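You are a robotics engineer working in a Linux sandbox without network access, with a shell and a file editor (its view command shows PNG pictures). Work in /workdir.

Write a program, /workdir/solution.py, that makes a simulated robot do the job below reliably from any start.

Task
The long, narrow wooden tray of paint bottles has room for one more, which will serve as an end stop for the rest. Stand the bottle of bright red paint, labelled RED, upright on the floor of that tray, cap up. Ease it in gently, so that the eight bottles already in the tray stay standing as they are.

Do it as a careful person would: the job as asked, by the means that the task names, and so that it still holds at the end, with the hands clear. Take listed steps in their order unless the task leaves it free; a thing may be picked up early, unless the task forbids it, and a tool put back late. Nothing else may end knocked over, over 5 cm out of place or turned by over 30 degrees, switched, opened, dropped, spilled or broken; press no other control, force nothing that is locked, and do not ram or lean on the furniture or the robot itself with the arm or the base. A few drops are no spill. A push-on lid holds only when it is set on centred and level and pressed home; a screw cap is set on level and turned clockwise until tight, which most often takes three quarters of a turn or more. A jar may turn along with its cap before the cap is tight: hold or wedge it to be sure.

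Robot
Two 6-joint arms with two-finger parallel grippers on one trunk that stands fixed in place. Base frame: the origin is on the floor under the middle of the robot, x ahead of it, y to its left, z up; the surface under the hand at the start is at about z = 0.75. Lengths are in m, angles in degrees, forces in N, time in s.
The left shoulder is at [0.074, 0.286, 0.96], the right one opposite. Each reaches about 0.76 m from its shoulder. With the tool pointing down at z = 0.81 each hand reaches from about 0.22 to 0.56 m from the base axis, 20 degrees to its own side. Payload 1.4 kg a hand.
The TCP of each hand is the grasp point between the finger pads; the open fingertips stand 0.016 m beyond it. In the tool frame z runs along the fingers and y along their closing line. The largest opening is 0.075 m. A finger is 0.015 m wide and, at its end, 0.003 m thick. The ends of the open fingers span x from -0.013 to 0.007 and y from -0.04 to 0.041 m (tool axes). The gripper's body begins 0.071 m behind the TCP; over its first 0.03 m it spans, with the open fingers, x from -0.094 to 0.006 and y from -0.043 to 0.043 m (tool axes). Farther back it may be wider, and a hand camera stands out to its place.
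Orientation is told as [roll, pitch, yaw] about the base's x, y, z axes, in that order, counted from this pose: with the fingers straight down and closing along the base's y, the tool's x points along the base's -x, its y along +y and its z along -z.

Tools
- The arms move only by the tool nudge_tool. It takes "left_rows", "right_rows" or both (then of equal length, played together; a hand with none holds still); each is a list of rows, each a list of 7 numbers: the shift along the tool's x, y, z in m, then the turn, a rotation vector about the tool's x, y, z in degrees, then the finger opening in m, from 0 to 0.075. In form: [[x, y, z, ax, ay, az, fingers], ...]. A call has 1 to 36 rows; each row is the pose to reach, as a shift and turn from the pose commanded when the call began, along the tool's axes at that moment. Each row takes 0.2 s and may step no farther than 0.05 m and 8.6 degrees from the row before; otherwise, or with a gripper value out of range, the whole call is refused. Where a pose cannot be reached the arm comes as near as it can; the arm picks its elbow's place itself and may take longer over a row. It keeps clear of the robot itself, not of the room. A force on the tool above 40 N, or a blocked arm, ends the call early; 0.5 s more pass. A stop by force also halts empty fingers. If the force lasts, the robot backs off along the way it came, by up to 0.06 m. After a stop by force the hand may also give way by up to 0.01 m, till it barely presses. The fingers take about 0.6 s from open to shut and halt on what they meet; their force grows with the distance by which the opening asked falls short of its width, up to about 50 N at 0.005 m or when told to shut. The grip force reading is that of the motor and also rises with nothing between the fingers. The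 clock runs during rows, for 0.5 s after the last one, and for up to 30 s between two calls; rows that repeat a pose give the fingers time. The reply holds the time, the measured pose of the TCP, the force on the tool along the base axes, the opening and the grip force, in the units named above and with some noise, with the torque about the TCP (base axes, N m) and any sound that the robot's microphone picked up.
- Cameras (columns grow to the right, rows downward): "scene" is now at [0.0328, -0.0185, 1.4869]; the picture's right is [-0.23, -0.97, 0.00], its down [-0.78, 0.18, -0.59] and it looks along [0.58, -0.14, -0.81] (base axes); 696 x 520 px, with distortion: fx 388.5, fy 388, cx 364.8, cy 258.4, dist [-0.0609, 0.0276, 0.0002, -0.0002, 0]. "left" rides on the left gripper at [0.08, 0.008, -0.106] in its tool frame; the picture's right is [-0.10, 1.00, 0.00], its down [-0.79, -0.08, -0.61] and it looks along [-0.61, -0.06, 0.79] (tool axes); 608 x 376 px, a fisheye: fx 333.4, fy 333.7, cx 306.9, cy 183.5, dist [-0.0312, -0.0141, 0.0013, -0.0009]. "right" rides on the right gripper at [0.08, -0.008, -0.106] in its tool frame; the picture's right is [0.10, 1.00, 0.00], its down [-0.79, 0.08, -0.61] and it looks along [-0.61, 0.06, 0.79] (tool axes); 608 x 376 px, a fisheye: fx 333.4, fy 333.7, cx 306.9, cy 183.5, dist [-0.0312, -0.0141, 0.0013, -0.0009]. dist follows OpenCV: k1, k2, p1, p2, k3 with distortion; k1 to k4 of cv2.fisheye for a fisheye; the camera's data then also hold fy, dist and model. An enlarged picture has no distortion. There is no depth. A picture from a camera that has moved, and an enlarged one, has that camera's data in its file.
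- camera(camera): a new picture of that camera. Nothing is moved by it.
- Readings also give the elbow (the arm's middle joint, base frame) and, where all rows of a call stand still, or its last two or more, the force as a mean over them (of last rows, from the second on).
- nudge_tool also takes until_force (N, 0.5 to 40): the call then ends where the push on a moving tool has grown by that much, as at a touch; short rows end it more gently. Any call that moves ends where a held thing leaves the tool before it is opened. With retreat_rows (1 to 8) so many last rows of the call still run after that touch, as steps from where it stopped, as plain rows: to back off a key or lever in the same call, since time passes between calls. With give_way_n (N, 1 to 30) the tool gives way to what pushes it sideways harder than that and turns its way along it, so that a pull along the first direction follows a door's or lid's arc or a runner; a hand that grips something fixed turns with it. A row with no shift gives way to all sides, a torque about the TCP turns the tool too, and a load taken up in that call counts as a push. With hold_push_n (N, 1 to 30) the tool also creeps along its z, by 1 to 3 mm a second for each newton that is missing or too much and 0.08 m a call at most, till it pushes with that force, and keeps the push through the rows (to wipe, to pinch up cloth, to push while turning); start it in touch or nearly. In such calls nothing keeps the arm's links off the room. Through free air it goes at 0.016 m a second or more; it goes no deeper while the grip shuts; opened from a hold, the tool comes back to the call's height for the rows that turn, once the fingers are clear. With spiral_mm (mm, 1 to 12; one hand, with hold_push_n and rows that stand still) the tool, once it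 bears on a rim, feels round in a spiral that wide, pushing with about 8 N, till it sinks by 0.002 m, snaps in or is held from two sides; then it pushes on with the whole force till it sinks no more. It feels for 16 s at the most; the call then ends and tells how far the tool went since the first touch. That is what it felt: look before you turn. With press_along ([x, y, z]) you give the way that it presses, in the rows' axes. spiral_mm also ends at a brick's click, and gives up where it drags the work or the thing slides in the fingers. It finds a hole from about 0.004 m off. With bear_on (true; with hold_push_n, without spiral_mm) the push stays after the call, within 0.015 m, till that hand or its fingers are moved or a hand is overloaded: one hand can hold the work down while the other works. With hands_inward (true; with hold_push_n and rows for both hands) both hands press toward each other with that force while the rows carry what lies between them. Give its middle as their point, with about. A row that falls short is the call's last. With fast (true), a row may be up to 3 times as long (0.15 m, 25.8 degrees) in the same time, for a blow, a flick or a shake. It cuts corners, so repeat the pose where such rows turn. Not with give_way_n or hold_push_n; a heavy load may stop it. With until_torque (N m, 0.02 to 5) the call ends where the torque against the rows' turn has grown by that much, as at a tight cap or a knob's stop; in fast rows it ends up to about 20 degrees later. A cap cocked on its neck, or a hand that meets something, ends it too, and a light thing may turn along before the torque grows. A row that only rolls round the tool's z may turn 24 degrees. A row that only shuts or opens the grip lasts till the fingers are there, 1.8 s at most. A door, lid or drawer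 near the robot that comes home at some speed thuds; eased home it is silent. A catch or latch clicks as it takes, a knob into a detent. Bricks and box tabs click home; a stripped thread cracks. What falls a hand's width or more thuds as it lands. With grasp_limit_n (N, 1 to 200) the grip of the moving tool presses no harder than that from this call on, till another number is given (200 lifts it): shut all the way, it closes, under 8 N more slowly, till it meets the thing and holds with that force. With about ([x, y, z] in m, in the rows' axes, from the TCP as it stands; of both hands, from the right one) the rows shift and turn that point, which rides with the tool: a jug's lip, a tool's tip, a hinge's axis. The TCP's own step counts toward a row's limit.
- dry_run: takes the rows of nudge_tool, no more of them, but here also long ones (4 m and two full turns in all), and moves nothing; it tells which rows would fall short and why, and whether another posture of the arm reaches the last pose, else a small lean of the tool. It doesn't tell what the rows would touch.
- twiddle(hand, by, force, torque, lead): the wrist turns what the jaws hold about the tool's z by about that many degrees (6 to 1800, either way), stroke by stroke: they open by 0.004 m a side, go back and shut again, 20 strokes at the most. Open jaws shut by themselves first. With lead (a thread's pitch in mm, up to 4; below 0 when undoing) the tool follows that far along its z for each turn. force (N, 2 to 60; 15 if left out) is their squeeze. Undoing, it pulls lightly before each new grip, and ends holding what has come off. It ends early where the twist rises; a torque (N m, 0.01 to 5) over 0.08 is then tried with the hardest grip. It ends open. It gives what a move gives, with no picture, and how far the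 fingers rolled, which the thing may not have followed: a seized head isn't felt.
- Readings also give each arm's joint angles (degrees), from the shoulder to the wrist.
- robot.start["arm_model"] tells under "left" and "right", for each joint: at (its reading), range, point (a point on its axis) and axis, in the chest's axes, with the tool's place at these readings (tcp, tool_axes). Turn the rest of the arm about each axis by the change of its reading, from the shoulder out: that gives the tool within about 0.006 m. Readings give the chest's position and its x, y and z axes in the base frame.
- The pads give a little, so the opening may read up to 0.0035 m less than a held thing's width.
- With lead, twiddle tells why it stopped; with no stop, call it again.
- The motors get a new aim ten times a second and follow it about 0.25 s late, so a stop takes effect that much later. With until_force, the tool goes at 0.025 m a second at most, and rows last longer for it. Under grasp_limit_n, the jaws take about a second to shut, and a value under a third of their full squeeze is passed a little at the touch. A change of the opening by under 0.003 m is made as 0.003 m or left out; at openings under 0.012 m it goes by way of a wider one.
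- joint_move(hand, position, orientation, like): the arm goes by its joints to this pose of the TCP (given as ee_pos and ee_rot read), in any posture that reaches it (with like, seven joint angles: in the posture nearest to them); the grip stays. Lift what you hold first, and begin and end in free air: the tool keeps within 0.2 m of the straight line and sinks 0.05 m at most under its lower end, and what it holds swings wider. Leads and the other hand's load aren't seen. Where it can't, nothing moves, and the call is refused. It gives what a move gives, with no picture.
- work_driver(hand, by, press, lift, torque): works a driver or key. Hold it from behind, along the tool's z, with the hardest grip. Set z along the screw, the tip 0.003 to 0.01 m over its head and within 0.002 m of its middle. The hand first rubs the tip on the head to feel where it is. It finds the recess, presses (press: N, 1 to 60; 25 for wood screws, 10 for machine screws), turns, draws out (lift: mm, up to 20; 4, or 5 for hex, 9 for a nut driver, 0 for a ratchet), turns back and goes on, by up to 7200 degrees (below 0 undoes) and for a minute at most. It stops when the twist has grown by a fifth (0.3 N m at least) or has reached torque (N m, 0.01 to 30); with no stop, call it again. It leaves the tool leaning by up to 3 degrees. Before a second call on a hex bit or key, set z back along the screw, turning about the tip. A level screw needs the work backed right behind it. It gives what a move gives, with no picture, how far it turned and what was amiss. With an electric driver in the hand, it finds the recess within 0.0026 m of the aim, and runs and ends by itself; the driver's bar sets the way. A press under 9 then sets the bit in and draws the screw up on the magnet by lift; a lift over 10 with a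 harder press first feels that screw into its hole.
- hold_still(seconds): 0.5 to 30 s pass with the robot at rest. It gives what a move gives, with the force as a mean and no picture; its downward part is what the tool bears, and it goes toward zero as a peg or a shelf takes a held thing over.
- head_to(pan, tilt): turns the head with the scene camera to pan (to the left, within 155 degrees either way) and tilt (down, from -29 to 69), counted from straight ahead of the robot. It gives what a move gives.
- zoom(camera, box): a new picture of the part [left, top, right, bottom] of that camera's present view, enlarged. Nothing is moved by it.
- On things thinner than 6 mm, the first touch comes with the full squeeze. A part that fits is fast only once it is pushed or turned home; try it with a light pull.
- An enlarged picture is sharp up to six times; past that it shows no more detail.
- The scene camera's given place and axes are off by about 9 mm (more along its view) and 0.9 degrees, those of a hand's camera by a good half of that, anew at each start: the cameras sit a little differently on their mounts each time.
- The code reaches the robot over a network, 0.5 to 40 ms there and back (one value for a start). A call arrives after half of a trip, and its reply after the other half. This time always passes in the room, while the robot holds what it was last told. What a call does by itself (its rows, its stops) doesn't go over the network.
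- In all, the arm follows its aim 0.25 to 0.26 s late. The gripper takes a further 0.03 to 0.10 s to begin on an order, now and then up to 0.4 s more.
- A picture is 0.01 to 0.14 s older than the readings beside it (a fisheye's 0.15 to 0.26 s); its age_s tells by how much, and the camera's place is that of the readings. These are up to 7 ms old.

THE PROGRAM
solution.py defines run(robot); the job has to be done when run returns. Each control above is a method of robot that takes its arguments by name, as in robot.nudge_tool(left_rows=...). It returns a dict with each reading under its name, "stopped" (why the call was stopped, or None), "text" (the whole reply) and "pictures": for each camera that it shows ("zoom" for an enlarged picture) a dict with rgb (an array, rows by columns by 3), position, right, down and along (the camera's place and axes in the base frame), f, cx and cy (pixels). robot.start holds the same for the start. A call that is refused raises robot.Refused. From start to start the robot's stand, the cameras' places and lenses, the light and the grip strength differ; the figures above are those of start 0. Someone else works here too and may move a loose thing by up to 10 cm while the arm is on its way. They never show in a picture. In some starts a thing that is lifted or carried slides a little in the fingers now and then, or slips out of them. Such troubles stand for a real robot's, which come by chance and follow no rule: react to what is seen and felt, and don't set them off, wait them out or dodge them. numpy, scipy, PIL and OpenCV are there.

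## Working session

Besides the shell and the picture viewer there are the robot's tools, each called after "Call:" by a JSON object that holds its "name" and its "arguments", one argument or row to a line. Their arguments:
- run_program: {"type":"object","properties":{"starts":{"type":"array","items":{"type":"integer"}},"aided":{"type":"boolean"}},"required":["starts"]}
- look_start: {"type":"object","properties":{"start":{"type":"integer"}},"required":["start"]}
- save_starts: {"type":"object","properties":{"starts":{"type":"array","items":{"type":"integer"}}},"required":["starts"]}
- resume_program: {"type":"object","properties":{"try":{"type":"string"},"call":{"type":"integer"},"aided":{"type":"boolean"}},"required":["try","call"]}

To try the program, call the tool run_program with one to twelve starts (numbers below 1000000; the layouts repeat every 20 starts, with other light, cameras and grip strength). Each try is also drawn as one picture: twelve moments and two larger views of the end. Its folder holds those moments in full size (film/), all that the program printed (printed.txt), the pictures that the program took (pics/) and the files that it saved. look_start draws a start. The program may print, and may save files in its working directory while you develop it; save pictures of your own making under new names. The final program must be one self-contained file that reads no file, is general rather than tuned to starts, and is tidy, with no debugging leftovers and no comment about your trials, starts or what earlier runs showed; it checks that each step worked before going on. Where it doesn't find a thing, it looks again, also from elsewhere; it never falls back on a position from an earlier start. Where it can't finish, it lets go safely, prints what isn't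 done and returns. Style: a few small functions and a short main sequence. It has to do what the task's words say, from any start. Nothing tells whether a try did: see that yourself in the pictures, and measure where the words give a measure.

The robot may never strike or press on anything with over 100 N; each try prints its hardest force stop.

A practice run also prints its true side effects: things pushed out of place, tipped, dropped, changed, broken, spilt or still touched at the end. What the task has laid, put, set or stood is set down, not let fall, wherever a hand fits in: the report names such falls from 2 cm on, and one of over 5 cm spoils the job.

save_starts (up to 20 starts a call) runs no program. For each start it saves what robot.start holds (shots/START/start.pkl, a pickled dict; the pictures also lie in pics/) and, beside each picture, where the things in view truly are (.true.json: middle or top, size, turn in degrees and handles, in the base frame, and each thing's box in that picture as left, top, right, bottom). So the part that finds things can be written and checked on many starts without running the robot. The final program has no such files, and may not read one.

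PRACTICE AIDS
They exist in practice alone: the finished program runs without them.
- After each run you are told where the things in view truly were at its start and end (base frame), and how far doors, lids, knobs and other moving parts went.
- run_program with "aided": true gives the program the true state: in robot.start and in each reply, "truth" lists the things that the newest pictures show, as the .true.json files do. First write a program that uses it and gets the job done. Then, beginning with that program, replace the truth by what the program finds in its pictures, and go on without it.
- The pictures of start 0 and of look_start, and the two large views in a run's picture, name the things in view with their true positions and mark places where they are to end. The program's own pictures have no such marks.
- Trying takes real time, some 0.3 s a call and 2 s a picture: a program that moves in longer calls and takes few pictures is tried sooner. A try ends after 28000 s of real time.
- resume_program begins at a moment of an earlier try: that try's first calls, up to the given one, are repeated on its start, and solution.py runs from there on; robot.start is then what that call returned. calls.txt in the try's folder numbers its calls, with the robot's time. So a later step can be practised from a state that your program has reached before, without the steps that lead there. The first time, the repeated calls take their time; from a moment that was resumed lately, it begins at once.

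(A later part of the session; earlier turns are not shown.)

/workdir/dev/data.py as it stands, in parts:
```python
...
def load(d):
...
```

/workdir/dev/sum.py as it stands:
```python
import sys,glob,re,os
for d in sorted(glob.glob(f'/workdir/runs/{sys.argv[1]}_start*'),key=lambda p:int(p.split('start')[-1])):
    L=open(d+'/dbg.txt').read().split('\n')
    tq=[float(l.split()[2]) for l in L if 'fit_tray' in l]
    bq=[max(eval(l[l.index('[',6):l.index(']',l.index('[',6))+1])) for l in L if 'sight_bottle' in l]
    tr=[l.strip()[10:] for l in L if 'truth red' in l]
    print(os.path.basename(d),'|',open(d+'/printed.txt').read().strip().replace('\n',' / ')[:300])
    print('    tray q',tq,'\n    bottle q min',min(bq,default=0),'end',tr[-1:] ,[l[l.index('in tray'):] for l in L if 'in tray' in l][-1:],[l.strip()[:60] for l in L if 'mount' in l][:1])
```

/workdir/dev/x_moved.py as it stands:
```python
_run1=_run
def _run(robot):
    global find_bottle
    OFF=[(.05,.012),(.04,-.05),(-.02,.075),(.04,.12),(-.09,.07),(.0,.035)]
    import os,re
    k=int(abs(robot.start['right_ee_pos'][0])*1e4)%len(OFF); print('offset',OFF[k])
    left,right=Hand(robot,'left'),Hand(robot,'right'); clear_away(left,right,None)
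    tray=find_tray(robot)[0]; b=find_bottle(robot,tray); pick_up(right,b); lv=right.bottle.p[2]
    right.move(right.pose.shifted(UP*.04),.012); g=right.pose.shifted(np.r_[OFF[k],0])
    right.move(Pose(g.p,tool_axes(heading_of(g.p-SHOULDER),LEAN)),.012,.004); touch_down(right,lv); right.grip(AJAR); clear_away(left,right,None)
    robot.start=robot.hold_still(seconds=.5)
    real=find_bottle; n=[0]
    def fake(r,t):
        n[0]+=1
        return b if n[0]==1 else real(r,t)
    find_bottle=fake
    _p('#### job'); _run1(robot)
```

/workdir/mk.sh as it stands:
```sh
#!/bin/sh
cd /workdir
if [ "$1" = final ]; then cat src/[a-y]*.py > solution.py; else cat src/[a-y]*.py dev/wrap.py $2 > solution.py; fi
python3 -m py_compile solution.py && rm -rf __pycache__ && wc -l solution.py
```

Call:
{"name": "run_program", "arguments": {
  "starts": [60,61,62],
  "aided": true
}}

```text
start 60: the program ran to its end; ended at 71 s after 79 calls; force stops 0; side effects: none; picture: runs/010_start60/film.png
truly, at the start (base frame, m): red paint bottle middle [0.44, -0.359, 0.793], turned 111.0 degrees; bottle tray top [0.495, 0.212, 0.754], turned -135.0 degrees; brown paint flip lid middle [0.416, 0.133, 0.849], turned to -0.0 degrees (shut 0.0, open 150.0); brown paint bottle cap middle [0.416, 0.133, 0.836], turned -135.0 degrees; brown paint bottle middle [0.416, 0.133, 0.797], turned -135.0 degrees; rubber stamp middle [0.191, -0.728, 0.913], turned -125.0 degrees; black paint bottle middle [0.445, 0.162, 0.797], turned -135.0 degrees; white paint flip lid middle [0.474, 0.191, 0.849], turned to -0.0 degrees (shut 0.0, open 150.0); rose window painting middle [0.344, -0.459, 0.758], turned -138.0 degrees; white paint bottle middle [0.474, 0.191, 0.797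], turned -135.0 degrees; pink paint flip lid middle [0.502, 0.22, 0.849], turned to -0.0 degrees (shut 0.0, open 150.0); short dotting tool middle [0.461, -0.561, 0.754], turned -17.0 degrees; pink paint bottle cap middle [0.503, 0.22, 0.836], turned -135.0 degrees; pink paint bottle middle [0.503, 0.22, 0.797], turned -135.0 degrees; bottle tray middle [0.495, 0.212, 0.763], turned -135.0 degrees; red paint flip lid middle [0.441, -0.359, 0.845], turned to -0.0 degrees (shut 0.0, open 150.0)
truly, at the end (base frame, m): red paint bottle middle [0.377, 0.094, 0.797], turned 170.0 degrees; rubber stamp middle [0.191, -0.728, 0.913], turned -125.0 degrees; rose window painting middle [0.344, -0.459, 0.758], turned -138.0 degrees; yellow paint flip lid middle [0.515, -0.432, 0.845], turned to -0.0 degrees (shut 0.0, open 150.0); yellow paint bottle cap middle [0.515, -0.432, 0.832], turned -178.0 degrees; orange-tipped pen cap middle [0.435, -0.397, 0.755], turned 120.0 degrees; orange-tipped pen middle [0.406, -0.35, 0.755], turned 120.0 degrees; short dotting tool middle [0.461, -0.561, 0.754], turned -17.0 degrees; mount-board title card middle [0.088, -0.795, 0.881], turned -139.0 degrees; yellow paint bottle middle [0.515, -0.432, 0.793], turned -178.0 degrees; teal paint flip lid middle [0.536, -0.365, 0.845], turned to -0.0 degrees (shut 0.0, open 150.0); teal paint bottle cap middle [0.536, -0.365, 0.832], turned 143.0 degrees; ink pad lid middle [0.18, -0.859, 0.894], turned to -0.0 degrees (shut 0.0, open 175.0); ink pad middle [0.18, -0.859, 0.886], turned -135.0 degrees; red-tipped pen middle [0.54, -0.513, 0.755], turned 143.0 degrees; teal paint bottle middle [0.536, -0.365, 0.793], turned 143.0 degrees
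truly, parts that move: brown paint flip lid turns from 0 (shut) to 150 (open) degrees: -0 at the start, -0 to -0 on the way, -0 at the end; white paint flip lid turns from 0 (shut) to 150 (open) degrees: -0 at the start, -0 to -0 on the way, -0 at the end; pink paint flip lid turns from 0 (shut) to 150 (open) degrees: -0 at the start, -0 to -0 on the way, -0 at the end; red paint flip lid turns from 0 (shut) to 150 (open) degrees: -0 at the start, -0 to -0 on the way, -0 at the end; yellow paint flip lid turns from 0 (shut) to 150 (open) degrees: -0 at the start, -0 to -0 on the way, -0 at the end; ink pad lid turns from 0 (shut) to 175 (open) degrees: -0 at the start, -0 to -0 on the way, -0 at the end; card drawer slides from 0 (shut) to 240 (open) mm: 0 at the start, 0 to 0 on the way, 0 at the end; teal paint flip lid turns from 0 (shut) to 150 (open) degrees: -0 at the start, -0 to -0 on the way, -0 at the end
The red bottle stands in the tray.

start 61: the program ran to its end; ended at 71 s after 81 calls; force stops 0; side effects: none; picture: runs/010_start61/film.png
truly, at the start (base frame, m): red paint bottle middle [0.476, -0.324, 0.793], turned 111.0 degrees; bottle tray top [0.53, 0.247, 0.754], turned -135.0 degrees; brown paint flip lid middle [0.451, 0.169, 0.849], turned to -0.0 degrees (shut 0.0, open 150.0); brown paint bottle cap middle [0.451, 0.168, 0.836], turned -135.0 degrees; black paint flip lid middle [0.48, 0.198, 0.849], turned to -0.0 degrees (shut 0.0, open 150.0); black paint bottle cap middle [0.48, 0.197, 0.836], turned -135.0 degrees; brown paint bottle middle [0.451, 0.168, 0.797], turned -135.0 degrees; white paint flip lid middle [0.509, 0.227, 0.849], turned to -0.0 degrees (shut 0.0, open 150.0); white paint bottle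 cap middle [0.509, 0.226, 0.836], turned -135.0 degrees; black paint bottle middle [0.48, 0.197, 0.797], turned -135.0 degrees; rubber stamp middle [0.226, -0.693, 0.913], turned -125.0 degrees; pink paint flip lid middle [0.538, 0.256, 0.849], turned to -0.0 degrees (shut 0.0, open 150.0); white paint bottle middle [0.509, 0.226, 0.797], turned -135.0 degrees; pink paint bottle cap middle [0.538, 0.255, 0.836], turned -135.0 degrees; pink paint bottle middle [0.538, 0.255, 0.797], turned -135.0 degrees; purple paint flip lid middle [0.567, 0.285, 0.849], turned to -0.0 degrees (shut 0.0, open 150.0)
truly, at the end (base frame, m): red paint bottle middle [0.415, 0.132, 0.797], turned 163.0 degrees; rubber stamp middle [0.226, -0.693, 0.913], turned -125.0 degrees; rose window painting middle [0.379, -0.424, 0.758], turned -138.0 degrees; mount-board title card middle [0.124, -0.76, 0.881], turned -139.0 degrees; ink pad lid middle [0.215, -0.823, 0.894], turned to -0.0 degrees (shut 0.0, open 175.0); short dotting tool middle [0.496, -0.526, 0.754], turned -17.0 degrees; ink pad middle [0.216, -0.824, 0.886], turned -135.0 degrees; yellow paint flip lid middle [0.55, -0.396, 0.845], turned to -0.0 degrees (shut 0.0, open 150.0); orange-tipped pen cap middle [0.47, -0.362, 0.755], turned 117.0 degrees; yellow paint bottle cap middle [0.55, -0.397, 0.832], turned -178.0 degrees; orange-tipped pen middle [0.441, -0.314, 0.755], turned 118.0 degrees; card drawer middle [0.179, -0.767, 0.771], slid to 0.0 (shut 0.0, open 0.24); yellow paint bottle middle [0.55, -0.397, 0.793], turned -178.0 degrees; white paint flip lid middle [0.509, 0.227, 0.849], turned to -0.0 degrees (shut 0.0, open 150.0); black paint flip lid middle [0.48, 0.198, 0.849], turned to -0.0 degrees (shut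 0.0, open 150.0); pink paint flip lid middle [0.538, 0.256, 0.849], turned to -0.0 degrees (shut 0.0, open 150.0)
truly, parts that move: brown paint flip lid turns from 0 (shut) to 150 (open) degrees: -0 at the start, -0 to -0 on the way, -0 at the end; black paint flip lid turns from 0 (shut) to 150 (open) degrees: -0 at the start, -0 to -0 on the way, -0 at the end; white paint flip lid turns from 0 (shut) to 150 (open) degrees: -0 at the start, -0 to -0 on the way, -0 at the end; pink paint flip lid turns from 0 (shut) to 150 (open) degrees: -0 at the start, -0 to -0 on the way, -0 at the end; purple paint flip lid turns from 0 (shut) to 150 (open) degrees: -0 at the start, -0 to -0 on the way, -0 at the end; red paint flip lid turns from 0 (shut) to 150 (open) degrees: -0 at the start, -0 to -0 on the way, -0 at the end; yellow paint flip lid turns from 0 (shut) to 150 (open) degrees: -0 at the start, -0 to -0 on the way, -0 at the end; ink pad lid turns from 0 (shut) to 175 (open) degrees: -0 at the start, -0 to -0 on the way, -0 at the end
The red bottle stands in the tray.

start 62: the program ran to its end; ended at 75 s after 82 calls; force stops 0; side effects: none; picture: runs/010_start62/film.png
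truly, at the start (base frame, m): red paint bottle middle [0.476, -0.253, 0.793], turned 111.0 degrees; brown paint flip lid middle [0.451, 0.239, 0.849], turned to -0.0 degrees (shut 0.0, open 150.0); brown paint bottle cap middle [0.451, 0.239, 0.836], turned -135.0 degrees; black paint flip lid middle [0.48, 0.268, 0.849], turned to -0.0 degrees (shut 0.0, open 150.0); black paint bottle cap middle [0.48, 0.268, 0.836], turned -135.0 degrees; brown paint bottle middle [0.451, 0.239, 0.797], turned -135.0 degrees; white paint flip lid middle [0.509, 0.297, 0.849], turned to -0.0 degrees (shut 0.0, open 150.0); black paint bottle middle [0.48, 0.268, 0.797], turned -135.0 degrees; white paint bottle cap middle [0.509, 0.297, 0.836], turned -135.0 degrees; red paint flip lid middle [0.476, -0.253, 0.845], turned to -0.0 degrees (shut 0.0, open 150.0); red paint bottle cap middle [0.476, -0.253, 0.832], turned 111.0 degrees; white paint bottle middle [0.509, 0.297, 0.797], turned -135.0 degrees; pink paint flip lid middle [0.538, 0.326, 0.849], turned to -0.0 degrees (shut 0.0, open 150.0); pink paint bottle cap middle [0.538, 0.326, 0.836], turned -135.0 degrees; orange-tipped pen middle [0.443, -0.243, 0.755], turned 119.0 degrees; pink paint bottle middle [0.538, 0.326, 0.797], turned -135.0 degrees
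truly, at the end (base frame, m): red paint bottle middle [0.414, 0.206, 0.797], turned 163.0 degrees; rubber stamp middle [0.226, -0.622, 0.913], turned -125.0 degrees; mount-board title card middle [0.124, -0.689, 0.881], turned -139.0 degrees; ink pad lid middle [0.215, -0.753, 0.894], turned to -0.0 degrees (shut 0.0, open 175.0); ink pad middle [0.216, -0.753, 0.886], turned -135.0 degrees; rose window painting middle [0.379, -0.353, 0.758], turned -138.0 degrees; card drawer middle [0.179, -0.697, 0.771], slid to 0.0 (shut 0.0, open 0.24); brown paint flip lid middle [0.451, 0.239, 0.849], turned to -0.0 degrees (shut 0.0, open 150.0); black paint flip lid middle [0.48, 0.268, 0.849], turned to -0.0 degrees (shut 0.0, open 150.0); red paint flip lid middle [0.414, 0.206, 0.849], turned to -0.0 degrees (shut 0.0, open 150.0); brown paint bottle cap middle [0.451, 0.239, 0.836], turned -135.0 degrees; white paint flip lid middle [0.509, 0.297, 0.849], turned to -0.0 degrees (shut 0.0, open 150.0); black paint bottle cap middle [0.48, 0.268, 0.836], turned -135.0 degrees; red paint bottle cap middle [0.414, 0.206, 0.836], turned 163.0 degrees; white paint bottle cap middle [0.509, 0.297, 0.836], turned -135.0 degrees; pink paint flip lid middle [0.538, 0.326, 0.849], turned to -0.0 degrees (shut 0.0, open 150.0)
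truly, parts that move: brown paint flip lid turns from 0 (shut) to 150 (open) degrees: -0 at the start, -0 to -0 on the way, -0 at the end; black paint flip lid turns from 0 (shut) to 150 (open) degrees: -0 at the start, -0 to -0 on the way, -0 at the end; white paint flip lid turns from 0 (shut) to 150 (open) degrees: -0 at the start, -0 to -0 on the way, -0 at the end; red paint flip lid turns from 0 (shut) to 150 (open) degrees: -0 at the start, -0 to -0 on the way, -0 at the end; pink paint flip lid turns from 0 (shut) to 150 (open) degrees: -0 at the start, -0 to -0 on the way, -0 at the end; purple paint flip lid turns from 0 (shut) to 150 (open) degrees: -0 at the start, -0 to -0 on the way, -0 at the end; ink pad lid turns from 0 (shut) to 175 (open) degrees: -0 at the start, -0 to -0 on the way, -0 at the end; card drawer slides from 0 (shut) to 240 (open) mm: 0 at the start, 0 to 0 on the way, 0 at the end
The red bottle stands in the tray.
```

```bash
cd /workdir && python3 dev/marg.py 010; python3 dev/sum.py 010 | cut -c1-170; ./mk.sh dev dev/x_moved.py; python3 - <<'E'
import pickle
for s in range(20):
    d=pickle.load(open(f'/workdir/shots/{s}/start.pkl','rb')); print(s,s%3,int(abs(d['right_ee_pos'][0])*1e4)%6,end=' | ')
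E
```

```text
010_start60 carry z 29 44 cross z [38. 38. 37. 37.] desc x [38. 43.] y [-0.  3.] tilt 2 {}
010_start61 carry z 27 42 cross z [38. 38.] desc x [40. 45.] y [-0.  2.] tilt 2 {'orange-tipped pen': 2}
010_start62 carry z 23 42 cross z [34. 34.] desc x [41. 46.] y [2. 4.] tilt 3 {'orange-tipped pen': 11}
010_start60 | The red bottle stands in the tray.
    tray q [0.66, 0.07, 0.53, 0.48, 0.49, 0.47, 0.49, 0.48, 0.59, 0.56, 0.55, 0.54, 0.69] 
    bottle q min 0.48 end ['[0.377, 0.094, 0.797] 0'] ['in tray [40.3 -1.7  3.7]'] ['mount [-7.2  5.1  9.8] [ 0.  -0.1  0. ]']
010_start61 | The red bottle stands in the tray.
    tray q [0.61, 0.04, 0.64, 0.58, 0.58, 0.56, 0.59, 0.6, 0.61, 0.62, 0.65, 0.62, 0.62, 0.6, 0.64] 
    bottle q min 0.64 end ['[0.415, 0.132, 0.797] 0'] ['in tray [44.3 -1.5  3.3]'] ['mount [ 0.3 -0.7  0.9] [ 0.  -0.1 -0. ]']
010_start62 | The red bottle stands in the tray.
    tray q [0.66, 0.1, 0.49, 0.53, 0.54, 0.57, 0.57, 0.61, 0.51, 0.47, 0.46, 0.44, 0.44, 0.68] 
    bottle q min 0.6 end ['[0.414, 0.206, 0.797] 0'] ['in tray [50.1  2.4  5.5]'] ['mount [0.5 1.4 5.3] [-0.1 -0.1  0. ]']
869 solution.py
0 0 5 | 1 1 4 | 2 2 0 | 3 0 4 | 4 1 1 | 5 2 0 | 6 0 3 | 7 1 2 | 8 2 3 | 9 0 3 | 10 1 1 | 11 2 2 | 12 0 2 | 13 1 1 | 14 2 4 | 15 0 0 | 16 1 3 | 17 2 5 | 18 0 3 | 19 1 1 | 
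```

Call:
{"name": "run_program", "arguments": {
  "starts": [2,4,12,8,3,17],
  "aided": true
}}

```text
start 2: the program ran to its end; ended at 140 s after 223 calls; force stops 0; side effects: paint red tipped; picture: runs/011_start2/film.png
truly, at the start (base frame, m): red paint bottle middle [0.476, -0.253, 0.793], turned 111.0 degrees; bottle tray top [0.53, 0.318, 0.754], turned -135.0 degrees; brown paint flip lid middle [0.451, 0.239, 0.849], turned to -0.0 degrees (shut 0.0, open 150.0); rubber stamp middle [0.226, -0.622, 0.913], turned -125.0 degrees; brown paint bottle cap middle [0.451, 0.239, 0.836], turned -135.0 degrees; black paint flip lid middle [0.48, 0.268, 0.849], turned to -0.0 degrees (shut 0.0, open 150.0); black paint bottle cap middle [0.48, 0.268, 0.836], turned -135.0 degrees; brown paint bottle middle [0.451, 0.239, 0.797], turned -135.0 degrees; white paint flip lid middle [0.509, 0.297, 0.849], turned to -0.0 degrees (shut 0.0, open 150.0); white paint bottle cap middle [0.509, 0.297, 0.836], turned -135.0 degrees; short dotting tool middle [0.496, -0.455, 0.754], turned -17.0 degrees; rose window painting middle [0.379, -0.353, 0.758], turned -138.0 degrees; black paint bottle middle [0.48, 0.268, 0.797], turned -135.0 degrees; pink paint flip lid middle [0.538, 0.326, 0.849], turned to -0.0 degrees (shut 0.0, open 150.0); white paint bottle middle [0.509, 0.297, 0.797], turned -135.0 degrees; pink paint bottle cap middle [0.538, 0.326, 0.836], turned -135.0 degrees
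truly, at the end (base frame, m): red paint bottle middle [0.55, -0.279, 0.765], turned 31.0 degrees; rubber stamp middle [0.226, -0.622, 0.913], turned -125.0 degrees; mount-board title card middle [0.124, -0.689, 0.881], turned -139.0 degrees; ink pad lid middle [0.215, -0.753, 0.894], turned to -0.0 degrees (shut 0.0, open 175.0); ink pad middle [0.216, -0.753, 0.886], turned -135.0 degrees; rose window painting middle [0.379, -0.353, 0.758], turned -138.0 degrees; card drawer middle [0.179, -0.697, 0.771], slid to 0.0 (shut 0.0, open 0.24); brown paint flip lid middle [0.451, 0.239, 0.849], turned to -0.0 degrees (shut 0.0, open 150.0); black paint flip lid middle [0.48, 0.268, 0.849], turned to -0.0 degrees (shut 0.0, open 150.0); brown paint bottle cap middle [0.451, 0.239, 0.836], turned -135.0 degrees; white paint flip lid middle [0.509, 0.297, 0.849], turned to -0.0 degrees (shut 0.0, open 150.0); black paint bottle cap middle [0.48, 0.268, 0.836], turned -135.0 degrees; white paint bottle cap middle [0.509, 0.297, 0.836], turned -135.0 degrees; short dotting tool middle [0.496, -0.455, 0.754], turned -17.0 degrees; pink paint flip lid middle [0.538, 0.326, 0.849], turned to -0.0 degrees (shut 0.0, open 150.0); pink paint bottle cap middle [0.538, 0.326, 0.836], turned -135.0 degrees
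truly, parts that move: brown paint flip lid turns from 0 (shut) to 150 (open) degrees: -0 at the start, -0 to -0 on the way, -0 at the end; black paint flip lid turns from 0 (shut) to 150 (open) degrees: -0 at the start, -0 to -0 on the way, -0 at the end; white paint flip lid turns from 0 (shut) to 150 (open) degrees: -0 at the start, -0 to -0 on the way, -0 at the end; pink paint flip lid turns from 0 (shut) to 150 (open) degrees: -0 at the start, -0 to -0 on the way, -0 at the end; yellow paint flip lid turns from 0 (shut) to 150 (open) degrees: -0 at the start, -0 to -0 on the way, -0 at the end; card drawer slides from 0 (shut) to 240 (open) mm: 0 at the start, 0 to 0 on the way, 0 at the end; red paint flip lid turns from 0 (shut) to 150 (open) degrees: -0 at the start, -0 to -0 on the way, 0 at the end; teal paint flip lid turns from 0 (shut) to 150 (open) degrees: -0 at the start, -0 to -0 on the way, -0 at the end
offset (0.05, 0.012)
Attempt 1: the red bottle is not where it was
Attempt 2: the red bottle is not to be seen
Attempt 3: the red bottle is not to be seen
Attempt 4: the red bottle is not to be seen
Attempt 5: the red bottle is not to be seen
Attempt 6: the red bottle is not to be seen
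Attempt 7: the red bottle is not to be seen
Attempt 8: the red bottle is not to be seen
Attempt 9: the red bottle is not to be seen
Not done: the red bottle does not stand in the tray.

start 4: the program ran to its end; ended at 121 s after 136 calls; force stops 0; side effects: none; picture: runs/011_start4/film.png
truly, at the start (base frame, m): red paint bottle middle [0.476, -0.324, 0.793], turned 111.0 degrees; bottle tray top [0.53, 0.247, 0.754], turned -135.0 degrees; brown paint flip lid middle [0.451, 0.169, 0.849], turned to -0.0 degrees (shut 0.0, open 150.0); brown paint bottle cap middle [0.451, 0.168, 0.836], turned -135.0 degrees; black paint flip lid middle [0.48, 0.198, 0.849], turned to -0.0 degrees (shut 0.0, open 150.0); black paint bottle cap middle [0.48, 0.197, 0.836], turned -135.0 degrees; brown paint bottle middle [0.451, 0.168, 0.797], turned -135.0 degrees; white paint flip lid middle [0.509, 0.227, 0.849], turned to -0.0 degrees (shut 0.0, open 150.0); black paint bottle middle [0.48, 0.197, 0.797], turned -135.0 degrees; white paint bottle cap middle [0.509, 0.226, 0.836], turned -135.0 degrees; white paint bottle middle [0.509, 0.226, 0.797], turned -135.0 degrees; pink paint flip lid middle [0.538, 0.256, 0.849], turned to -0.0 degrees (shut 0.0, open 150.0); pink paint bottle cap middle [0.538, 0.255, 0.836], turned -135.0 degrees; rubber stamp middle [0.226, -0.693, 0.913], turned -125.0 degrees; pink paint bottle middle [0.538, 0.255, 0.797], turned -135.0 degrees; purple paint flip lid middle [0.567, 0.285, 0.849], turned to -0.0 degrees (shut 0.0, open 150.0)
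truly, at the end (base frame, m): red paint bottle middle [0.417, 0.133, 0.797], turned 165.0 degrees; rubber stamp middle [0.226, -0.693, 0.913], turned -125.0 degrees; rose window painting middle [0.379, -0.424, 0.758], turned -138.0 degrees; mount-board title card middle [0.124, -0.76, 0.881], turned -139.0 degrees; yellow paint flip lid middle [0.55, -0.396, 0.845], turned to -0.0 degrees (shut 0.0, open 150.0); short dotting tool middle [0.496, -0.526, 0.754], turned -17.0 degrees; orange-tipped pen cap middle [0.47, -0.362, 0.755], turned 120.0 degrees; ink pad lid middle [0.215, -0.823, 0.894], turned to -0.0 degrees (shut 0.0, open 175.0); yellow paint bottle cap middle [0.55, -0.397, 0.832], turned -178.0 degrees; orange-tipped pen middle [0.44, -0.315, 0.755], turned 120.0 degrees; ink pad middle [0.216, -0.824, 0.886], turned -135.0 degrees; card drawer middle [0.179, -0.767, 0.771], slid to 0.0 (shut 0.0, open 0.24); yellow paint bottle middle [0.55, -0.397, 0.793], turned -178.0 degrees; white paint flip lid middle [0.509, 0.227, 0.849], turned to -0.0 degrees (shut 0.0, open 150.0); black paint flip lid middle [0.48, 0.198, 0.849], turned to -0.0 degrees (shut 0.0, open 150.0); teal paint flip lid middle [0.571, -0.33, 0.845], turned to -0.0 degrees (shut 0.0, open 150.0)
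truly, parts that move: brown paint flip lid turns from 0 (shut) to 150 (open) degrees: -0 at the start, -0 to -0 on the way, -0 at the end; black paint flip lid turns from 0 (shut) to 150 (open) degrees: -0 at the start, -0 to -0 on the way, -0 at the end; white paint flip lid turns from 0 (shut) to 150 (open) degrees: -0 at the start, -0 to -0 on the way, -0 at the end; pink paint flip lid turns from 0 (shut) to 150 (open) degrees: -0 at the start, -0 to -0 on the way, -0 at the end; purple paint flip lid turns from 0 (shut) to 150 (open) degrees: -0 at the start, -0 to -0 on the way, -0 at the end; red paint flip lid turns from 0 (shut) to 150 (open) degrees: -0 at the start, -0 to -0 on the way, -0 at the end; yellow paint flip lid turns from 0 (shut) to 150 (open) degrees: -0 at the start, -0 to -0 on the way, -0 at the end; ink pad lid turns from 0 (shut) to 175 (open) degrees: -0 at the start, -0 to -0 on the way, -0 at the end
offset (0.04, -0.05)
Attempt 1: the red bottle is not where it was
The red bottle stands in the tray.

start 12: the program ran to its end; ended at 126 s after 167 calls; force stops 0; side effects: paint red tipped; picture: runs/011_start12/film.png
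truly, at the start (base frame, m): red paint bottle middle [0.44, -0.359, 0.793], turned 111.0 degrees; bottle tray top [0.495, 0.212, 0.754], turned -135.0 degrees; brown paint flip lid middle [0.415, 0.133, 0.849], turned to -0.0 degrees (shut 0.0, open 150.0); brown paint bottle cap middle [0.416, 0.133, 0.836], turned -135.0 degrees; black paint flip lid middle [0.444, 0.162, 0.849], turned to -0.0 degrees (shut 0.0, open 150.0); black paint bottle cap middle [0.445, 0.162, 0.836], turned -135.0 degrees; brown paint bottle middle [0.416, 0.133, 0.797], turned -135.0 degrees; black paint bottle middle [0.445, 0.162, 0.797], turned -135.0 degrees; white paint flip lid middle [0.473, 0.191, 0.849], turned to -0.0 degrees (shut 0.0, open 150.0); white paint bottle cap middle [0.474, 0.191, 0.836], turned -135.0 degrees; white paint bottle middle [0.474, 0.191, 0.797], turned -135.0 degrees; pink paint flip lid middle [0.502, 0.22, 0.849], turned to -0.0 degrees (shut 0.0, open 150.0); pink paint bottle cap middle [0.503, 0.22, 0.836], turned -135.0 degrees; pink paint bottle middle [0.503, 0.22, 0.797], turned -135.0 degrees; rubber stamp middle [0.191, -0.728, 0.913], turned -125.0 degrees; bottle tray middle [0.495, 0.212, 0.763], turned -135.0 degrees
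truly, at the end (base frame, m): red paint bottle middle [0.325, -0.119, 0.015], turned -137.0 degrees; rubber stamp middle [0.191, -0.728, 0.913], turned -125.0 degrees; rose window painting middle [0.344, -0.459, 0.758], turned -138.0 degrees; yellow paint flip lid middle [0.515, -0.432, 0.845], turned to -0.0 degrees (shut 0.0, open 150.0); orange-tipped pen middle [0.403, -0.357, 0.755], turned 126.0 degrees; yellow paint bottle cap middle [0.515, -0.432, 0.832], turned -178.0 degrees; orange-tipped pen cap middle [0.438, -0.401, 0.755], turned 126.0 degrees; short dotting tool middle [0.461, -0.561, 0.754], turned -17.0 degrees; teal paint flip lid middle [0.536, -0.365, 0.845], turned to -0.0 degrees (shut 0.0, open 150.0); yellow paint bottle middle [0.515, -0.432, 0.793], turned -178.0 degrees; teal paint bottle cap middle [0.537, -0.365, 0.832], turned 143.0 degrees; mount-board title card middle [0.089, -0.795, 0.881], turned -139.0 degrees; teal paint bottle middle [0.537, -0.365, 0.793], turned 143.0 degrees; red-tipped pen middle [0.54, -0.513, 0.755], turned 143.0 degrees; ink pad lid middle [0.18, -0.859, 0.894], turned to -0.0 degrees (shut 0.0, open 175.0); ink pad middle [0.18, -0.859, 0.886], turned -135.0 degrees
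truly, parts that move: brown paint flip lid turns from 0 (shut) to 150 (open) degrees: -0 at the start, -0 to -0 on the way, -0 at the end; black paint flip lid turns from 0 (shut) to 150 (open) degrees: -0 at the start, -0 to -0 on the way, -0 at the end; white paint flip lid turns from 0 (shut) to 150 (open) degrees: -0 at the start, -0 to -0 on the way, -0 at the end; pink paint flip lid turns from 0 (shut) to 150 (open) degrees: -0 at the start, -0 to -0 on the way, -0 at the end; red paint flip lid turns from 0 (shut) to 150 (open) degrees: -0 at the start, -0 to -0 on the way, 0 at the end; yellow paint flip lid turns from 0 (shut) to 150 (open) degrees: -0 at the start, -0 to -0 on the way, -0 at the end; teal paint flip lid turns from 0 (shut) to 150 (open) degrees: -0 at the start, -0 to -0 on the way, -0 at the end; ink pad lid turns from 0 (shut) to 175 (open) degrees: -0 at the start, -0 to -0 on the way, -0 at the end
offset (-0.02, 0.075)
Attempt 1: the red bottle is not where it was
Attempt 2: the red bottle is not to be seen
Attempt 3: the red bottle is not to be seen
Attempt 4: the red bottle is not to be seen
Attempt 5: the red bottle is not to be seen
Attempt 6: the red bottle is not to be seen
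Attempt 7: the red bottle is not to be seen
Attempt 8: the red bottle is not to be seen
Attempt 9: the red bottle is not to be seen
Not done: the red bottle does not stand in the tray.

start 8: the program ran to its end; ended at 118 s after 128 calls; force stops 0; side effects: none; picture: runs/011_start8/film.png
truly, at the start (base frame, m): red paint bottle middle [0.476, -0.253, 0.793], turned 111.0 degrees; bottle tray top [0.53, 0.318, 0.754], turned -135.0 degrees; rubber stamp middle [0.226, -0.622, 0.913], turned -125.0 degrees; brown paint flip lid middle [0.451, 0.239, 0.849], turned to -0.0 degrees (shut 0.0, open 150.0); brown paint bottle cap middle [0.451, 0.239, 0.836], turned -135.0 degrees; black paint flip lid middle [0.48, 0.268, 0.849], turned to -0.0 degrees (shut 0.0, open 150.0); brown paint bottle middle [0.451, 0.239, 0.797], turned -135.0 degrees; black paint bottle cap middle [0.48, 0.268, 0.836], turned -135.0 degrees; rose window painting middle [0.379, -0.353, 0.758], turned -138.0 degrees; mount-board title card middle [0.124, -0.689, 0.881], turned -139.0 degrees; black paint bottle middle [0.48, 0.268, 0.797], turned -135.0 degrees; white paint flip lid middle [0.509, 0.297, 0.849], turned to -0.0 degrees (shut 0.0, open 150.0); white paint bottle cap middle [0.509, 0.297, 0.836], turned -135.0 degrees; ink pad lid middle [0.215, -0.753, 0.894], turned to -0.0 degrees (shut 0.0, open 175.0); ink pad middle [0.216, -0.753, 0.886], turned -135.0 degrees; short dotting tool middle [0.496, -0.455, 0.754], turned -17.0 degrees
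truly, at the end (base frame, m): red paint bottle middle [0.414, 0.201, 0.797], turned 161.0 degrees; rubber stamp middle [0.226, -0.622, 0.913], turned -125.0 degrees; mount-board title card middle [0.124, -0.689, 0.881], turned -139.0 degrees; ink pad lid middle [0.215, -0.753, 0.894], turned to -0.0 degrees (shut 0.0, open 175.0); ink pad middle [0.216, -0.753, 0.886], turned -135.0 degrees; card drawer middle [0.179, -0.697, 0.771], slid to 0.0 (shut 0.0, open 0.24); rose window painting middle [0.379, -0.353, 0.758], turned -138.0 degrees; black paint flip lid middle [0.48, 0.268, 0.849], turned to -0.0 degrees (shut 0.0, open 150.0); brown paint flip lid middle [0.451, 0.239, 0.849], turned to -0.0 degrees (shut 0.0, open 150.0); short dotting tool middle [0.496, -0.455, 0.754], turned -17.0 degrees; white paint flip lid middle [0.509, 0.297, 0.849], turned to -0.0 degrees (shut 0.0, open 150.0); black paint bottle cap middle [0.48, 0.268, 0.836], turned -135.0 degrees; brown paint bottle cap middle [0.451, 0.239, 0.836], turned -135.0 degrees; red paint flip lid middle [0.414, 0.202, 0.849], turned to -0.0 degrees (shut 0.0, open 150.0); white paint bottle cap middle [0.509, 0.297, 0.836], turned -135.0 degrees; red paint bottle cap middle [0.414, 0.201, 0.836], turned 161.0 degrees
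truly, parts that move: brown paint flip lid turns from 0 (shut) to 150 (open) degrees: -0 at the start, -0 to -0 on the way, -0 at the end; black paint flip lid turns from 0 (shut) to 150 (open) degrees: -0 at the start, -0 to -0 on the way, -0 at the end; white paint flip lid turns from 0 (shut) to 150 (open) degrees: -0 at the start, -0 to -0 on the way, -0 at the end; ink pad lid turns from 0 (shut) to 175 (open) degrees: -0 at the start, -0 to -0 on the way, -0 at the end; red paint flip lid turns from 0 (shut) to 150 (open) degrees: -0 at the start, -0 to -0 on the way, -0 at the end; card drawer slides from 0 (shut) to 240 (open) mm: 0 at the start, 0 to 0 on the way, 0 at the end; yellow paint flip lid turns from 0 (shut) to 150 (open) degrees: -0 at the start, -0 to -0 on the way, -0 at the end; pink paint flip lid turns from 0 (shut) to 150 (open) degrees: -0 at the start, -0 to -0 on the way, -0 at the end
offset (0.04, 0.12)
Attempt 1: the red bottle is not where it was
The red bottle stands in the tray.

start 3: the program crashed; ended at 40 s after 42 calls; force stops 0; side effects: none; picture: runs/011_start3/film.png
truly, at the start (base frame, m): red paint bottle middle [0.44, -0.359, 0.793], turned 111.0 degrees; bottle tray top [0.495, 0.212, 0.754], turned -135.0 degrees; brown paint flip lid middle [0.416, 0.133, 0.849], turned to -0.0 degrees (shut 0.0, open 150.0); red paint flip lid middle [0.441, -0.359, 0.845], turned to -0.0 degrees (shut 0.0, open 150.0); brown paint bottle cap middle [0.416, 0.133, 0.836], turned -135.0 degrees; red paint bottle cap middle [0.44, -0.359, 0.832], turned 111.0 degrees; black paint flip lid middle [0.445, 0.162, 0.849], turned to -0.0 degrees (shut 0.0, open 150.0); black paint bottle cap middle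 [0.445, 0.162, 0.836], turned -135.0 degrees; brown paint bottle middle [0.416, 0.133, 0.797], turned -135.0 degrees; orange-tipped pen middle [0.407, -0.349, 0.755], turned 119.0 degrees; teal paint flip lid middle [0.536, -0.365, 0.845], turned to -0.0 degrees (shut 0.0, open 150.0); black paint bottle middle [0.445, 0.162, 0.797], turned -135.0 degrees; white paint flip lid middle [0.474, 0.191, 0.849], turned to -0.0 degrees (shut 0.0, open 150.0); teal paint bottle cap middle [0.536, -0.365, 0.832], turned 143.0 degrees; white paint bottle cap middle [0.474, 0.191, 0.836], turned -135.0 degrees; butterfly painting middle [0.484, -0.205, 0.758], turned -135.0 degrees
truly, at the end (base frame, m): red paint bottle middle [0.356, -0.29, 0.793], turned 122.0 degrees; red paint bottle cap middle [0.356, -0.29, 0.832], turned 122.0 degrees; red paint flip lid middle [0.357, -0.29, 0.845], turned to -0.0 degrees (shut 0.0, open 150.0); orange-tipped pen middle [0.409, -0.349, 0.755], turned 117.0 degrees; orange-tipped pen cap middle [0.435, -0.397, 0.755], turned 117.0 degrees; rose window painting middle [0.344, -0.459, 0.758], turned -138.0 degrees; butterfly painting middle [0.484, -0.205, 0.758], turned -135.0 degrees; teal paint bottle cap middle [0.536, -0.365, 0.832], turned 143.0 degrees; teal paint flip lid middle [0.536, -0.365, 0.845], turned to -0.0 degrees (shut 0.0, open 150.0); teal paint bottle middle [0.536, -0.365, 0.793], turned 143.0 degrees; yellow paint bottle cap middle [0.515, -0.432, 0.832], turned -178.0 degrees; yellow paint flip lid middle [0.515, -0.432, 0.845], turned to -0.0 degrees (shut 0.0, open 150.0); yellow paint bottle middle [0.515, -0.432, 0.793], turned -178.0 degrees; blue-tipped pen cap middle [0.582, -0.295, 0.755], turned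 60.0 degrees; blue-tipped pen middle [0.61, -0.248, 0.755], turned 60.0 degrees; short dotting tool middle [0.461, -0.561, 0.754], turned -17.0 degrees
truly, parts that move: brown paint flip lid turns from 0 (shut) to 150 (open) degrees: -0 at the start, -0 to -0 on the way, -0 at the end; red paint flip lid turns from 0 (shut) to 150 (open) degrees: -0 at the start, -0 to -0 on the way, -0 at the end; black paint flip lid turns from 0 (shut) to 150 (open) degrees: -0 at the start, -0 to -0 on the way, -0 at the end; teal paint flip lid turns from 0 (shut) to 150 (open) degrees: -0 at the start, -0 to -0 on the way, -0 at the end; white paint flip lid turns from 0 (shut) to 150 (open) degrees: -0 at the start, -0 to -0 on the way, -0 at the end; yellow paint flip lid turns from 0 (shut) to 150 (open) degrees: -0 at the start, -0 to -0 on the way, -0 at the end; pink paint flip lid turns from 0 (shut) to 150 (open) degrees: -0 at the start, -0 to -0 on the way, -0 at the end
offset (-0.09, 0.07)
Traceback (most recent call last):
  File "solution.py", line 850, in run
    try: _run(_R)
         ~~~~^^^^
  File "solution.py", line 862, in _run
    right.move(Pose(g.p,tool_axes(heading_of(g.p-SHOULDER),LEAN)),.012,.004); touch_down(right,lv); right.grip(AJAR); clear_away(left,right,None)
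                                                                                                                      ~~~~~~~~~~^^^^^^^^^^^^^^^^^
  File "solution.py", line 822, in g
    _p('==',name); return f(*a,**k)
                          ~^^^^^^^^
  File "solution.py", line 769, in clear_away
    right.move(right.pose.shifted(-0.08 * right.pose.R[:, 2]), 0.015, 0.03)
    ~~~~~~~~~~^^^^^^^^^^^^^^^^^^^^^^^^^^^^^^^^^^^^^^^^^^^^^^^^^^^^^^^^^^^^^
  File "solution.py", line 509, in move
    raise Failed(f"the {self.side} arm cannot reach {goal.p.round(2)}")
<run_path>.Failed: the right arm cannot reach [ 0.3 -0.3  0.8]

start 17: the program ran to its end; ended at 107 s after 117 calls; force stops 0; side effects: none; picture: runs/011_start17/film.png
truly, at the start (base frame, m): red paint bottle middle [0.476, -0.253, 0.793], turned 111.0 degrees; brown paint flip lid middle [0.451, 0.239, 0.849], turned to -0.0 degrees (shut 0.0, open 150.0); brown paint bottle cap middle [0.451, 0.239, 0.836], turned -135.0 degrees; red paint flip lid middle [0.476, -0.253, 0.845], turned to -0.0 degrees (shut 0.0, open 150.0); red paint bottle cap middle [0.476, -0.253, 0.832], turned 111.0 degrees; black paint flip lid middle [0.48, 0.268, 0.849], turned to -0.0 degrees (shut 0.0, open 150.0); brown paint bottle middle [0.451, 0.239, 0.797], turned -135.0 degrees; black paint bottle cap middle [0.48, 0.268, 0.836], turned -135.0 degrees; orange-tipped pen middle [0.443, -0.243, 0.755], turned 119.0 degrees; butterfly painting middle [0.519, -0.099, 0.758], turned -135.0 degrees; black paint bottle middle [0.48, 0.268, 0.797], turned -135.0 degrees; white paint flip lid middle [0.509, 0.297, 0.849], turned to -0.0 degrees (shut 0.0, open 150.0); white paint bottle cap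 middle [0.509, 0.297, 0.836], turned -135.0 degrees; teal paint flip lid middle [0.571, -0.259, 0.845], turned to -0.0 degrees (shut 0.0, open 150.0); white paint bottle middle [0.509, 0.297, 0.797], turned -135.0 degrees; orange-tipped pen cap middle [0.471, -0.291, 0.755], turned 119.0 degrees
truly, at the end (base frame, m): red paint bottle middle [0.414, 0.203, 0.797], turned 166.0 degrees; rubber stamp middle [0.226, -0.622, 0.913], turned -125.0 degrees; mount-board title card middle [0.124, -0.689, 0.881], turned -139.0 degrees; ink pad lid middle [0.215, -0.753, 0.894], turned to -0.0 degrees (shut 0.0, open 175.0); ink pad middle [0.216, -0.753, 0.886], turned -135.0 degrees; rose window painting middle [0.379, -0.353, 0.758], turned -138.0 degrees; card drawer middle [0.179, -0.697, 0.771], slid to 0.0 (shut 0.0, open 0.24); short dotting tool middle [0.496, -0.455, 0.754], turned -17.0 degrees; black paint flip lid middle [0.48, 0.268, 0.849], turned to -0.0 degrees (shut 0.0, open 150.0); brown paint flip lid middle [0.451, 0.239, 0.849], turned to -0.0 degrees (shut 0.0, open 150.0); white paint flip lid middle [0.509, 0.297, 0.849], turned to -0.0 degrees (shut 0.0, open 150.0); black paint bottle cap middle [0.48, 0.268, 0.836], turned -135.0 degrees; brown paint bottle cap middle [0.451, 0.239, 0.836], turned -135.0 degrees; red paint flip lid middle [0.414, 0.204, 0.849], turned to -0.0 degrees (shut 0.0, open 150.0); white paint bottle cap middle [0.509, 0.297, 0.836], turned -135.0 degrees; red paint bottle cap middle [0.414, 0.203, 0.836], turned 166.0 degrees
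truly, parts that move: brown paint flip lid turns from 0 (shut) to 150 (open) degrees: -0 at the start, -0 to -0 on the way, -0 at the end; red paint flip lid turns from 0 (shut) to 150 (open) degrees: -0 at the start, -0 to -0 on the way, -0 at the end; black paint flip lid turns from 0 (shut) to 150 (open) degrees: -0 at the start, -0 to -0 on the way, -0 at the end; white paint flip lid turns from 0 (shut) to 150 (open) degrees: -0 at the start, -0 to -0 on the way, -0 at the end; teal paint flip lid turns from 0 (shut) to 150 (open) degrees: -0 at the start, -0 to -0 on the way, -0 at the end; yellow paint flip lid turns from 0 (shut) to 150 (open) degrees: -0 at the start, -0 to -0 on the way, -0 at the end; ink pad lid turns from 0 (shut) to 175 (open) degrees: -0 at the start, -0 to -0 on the way, -0 at the end; card drawer slides from 0 (shut) to 240 (open) mm: 0 at the start, 0 to 0 on the way, 0 at the end
offset (0.0, 0.035)
The red bottle stands in the tray.
```

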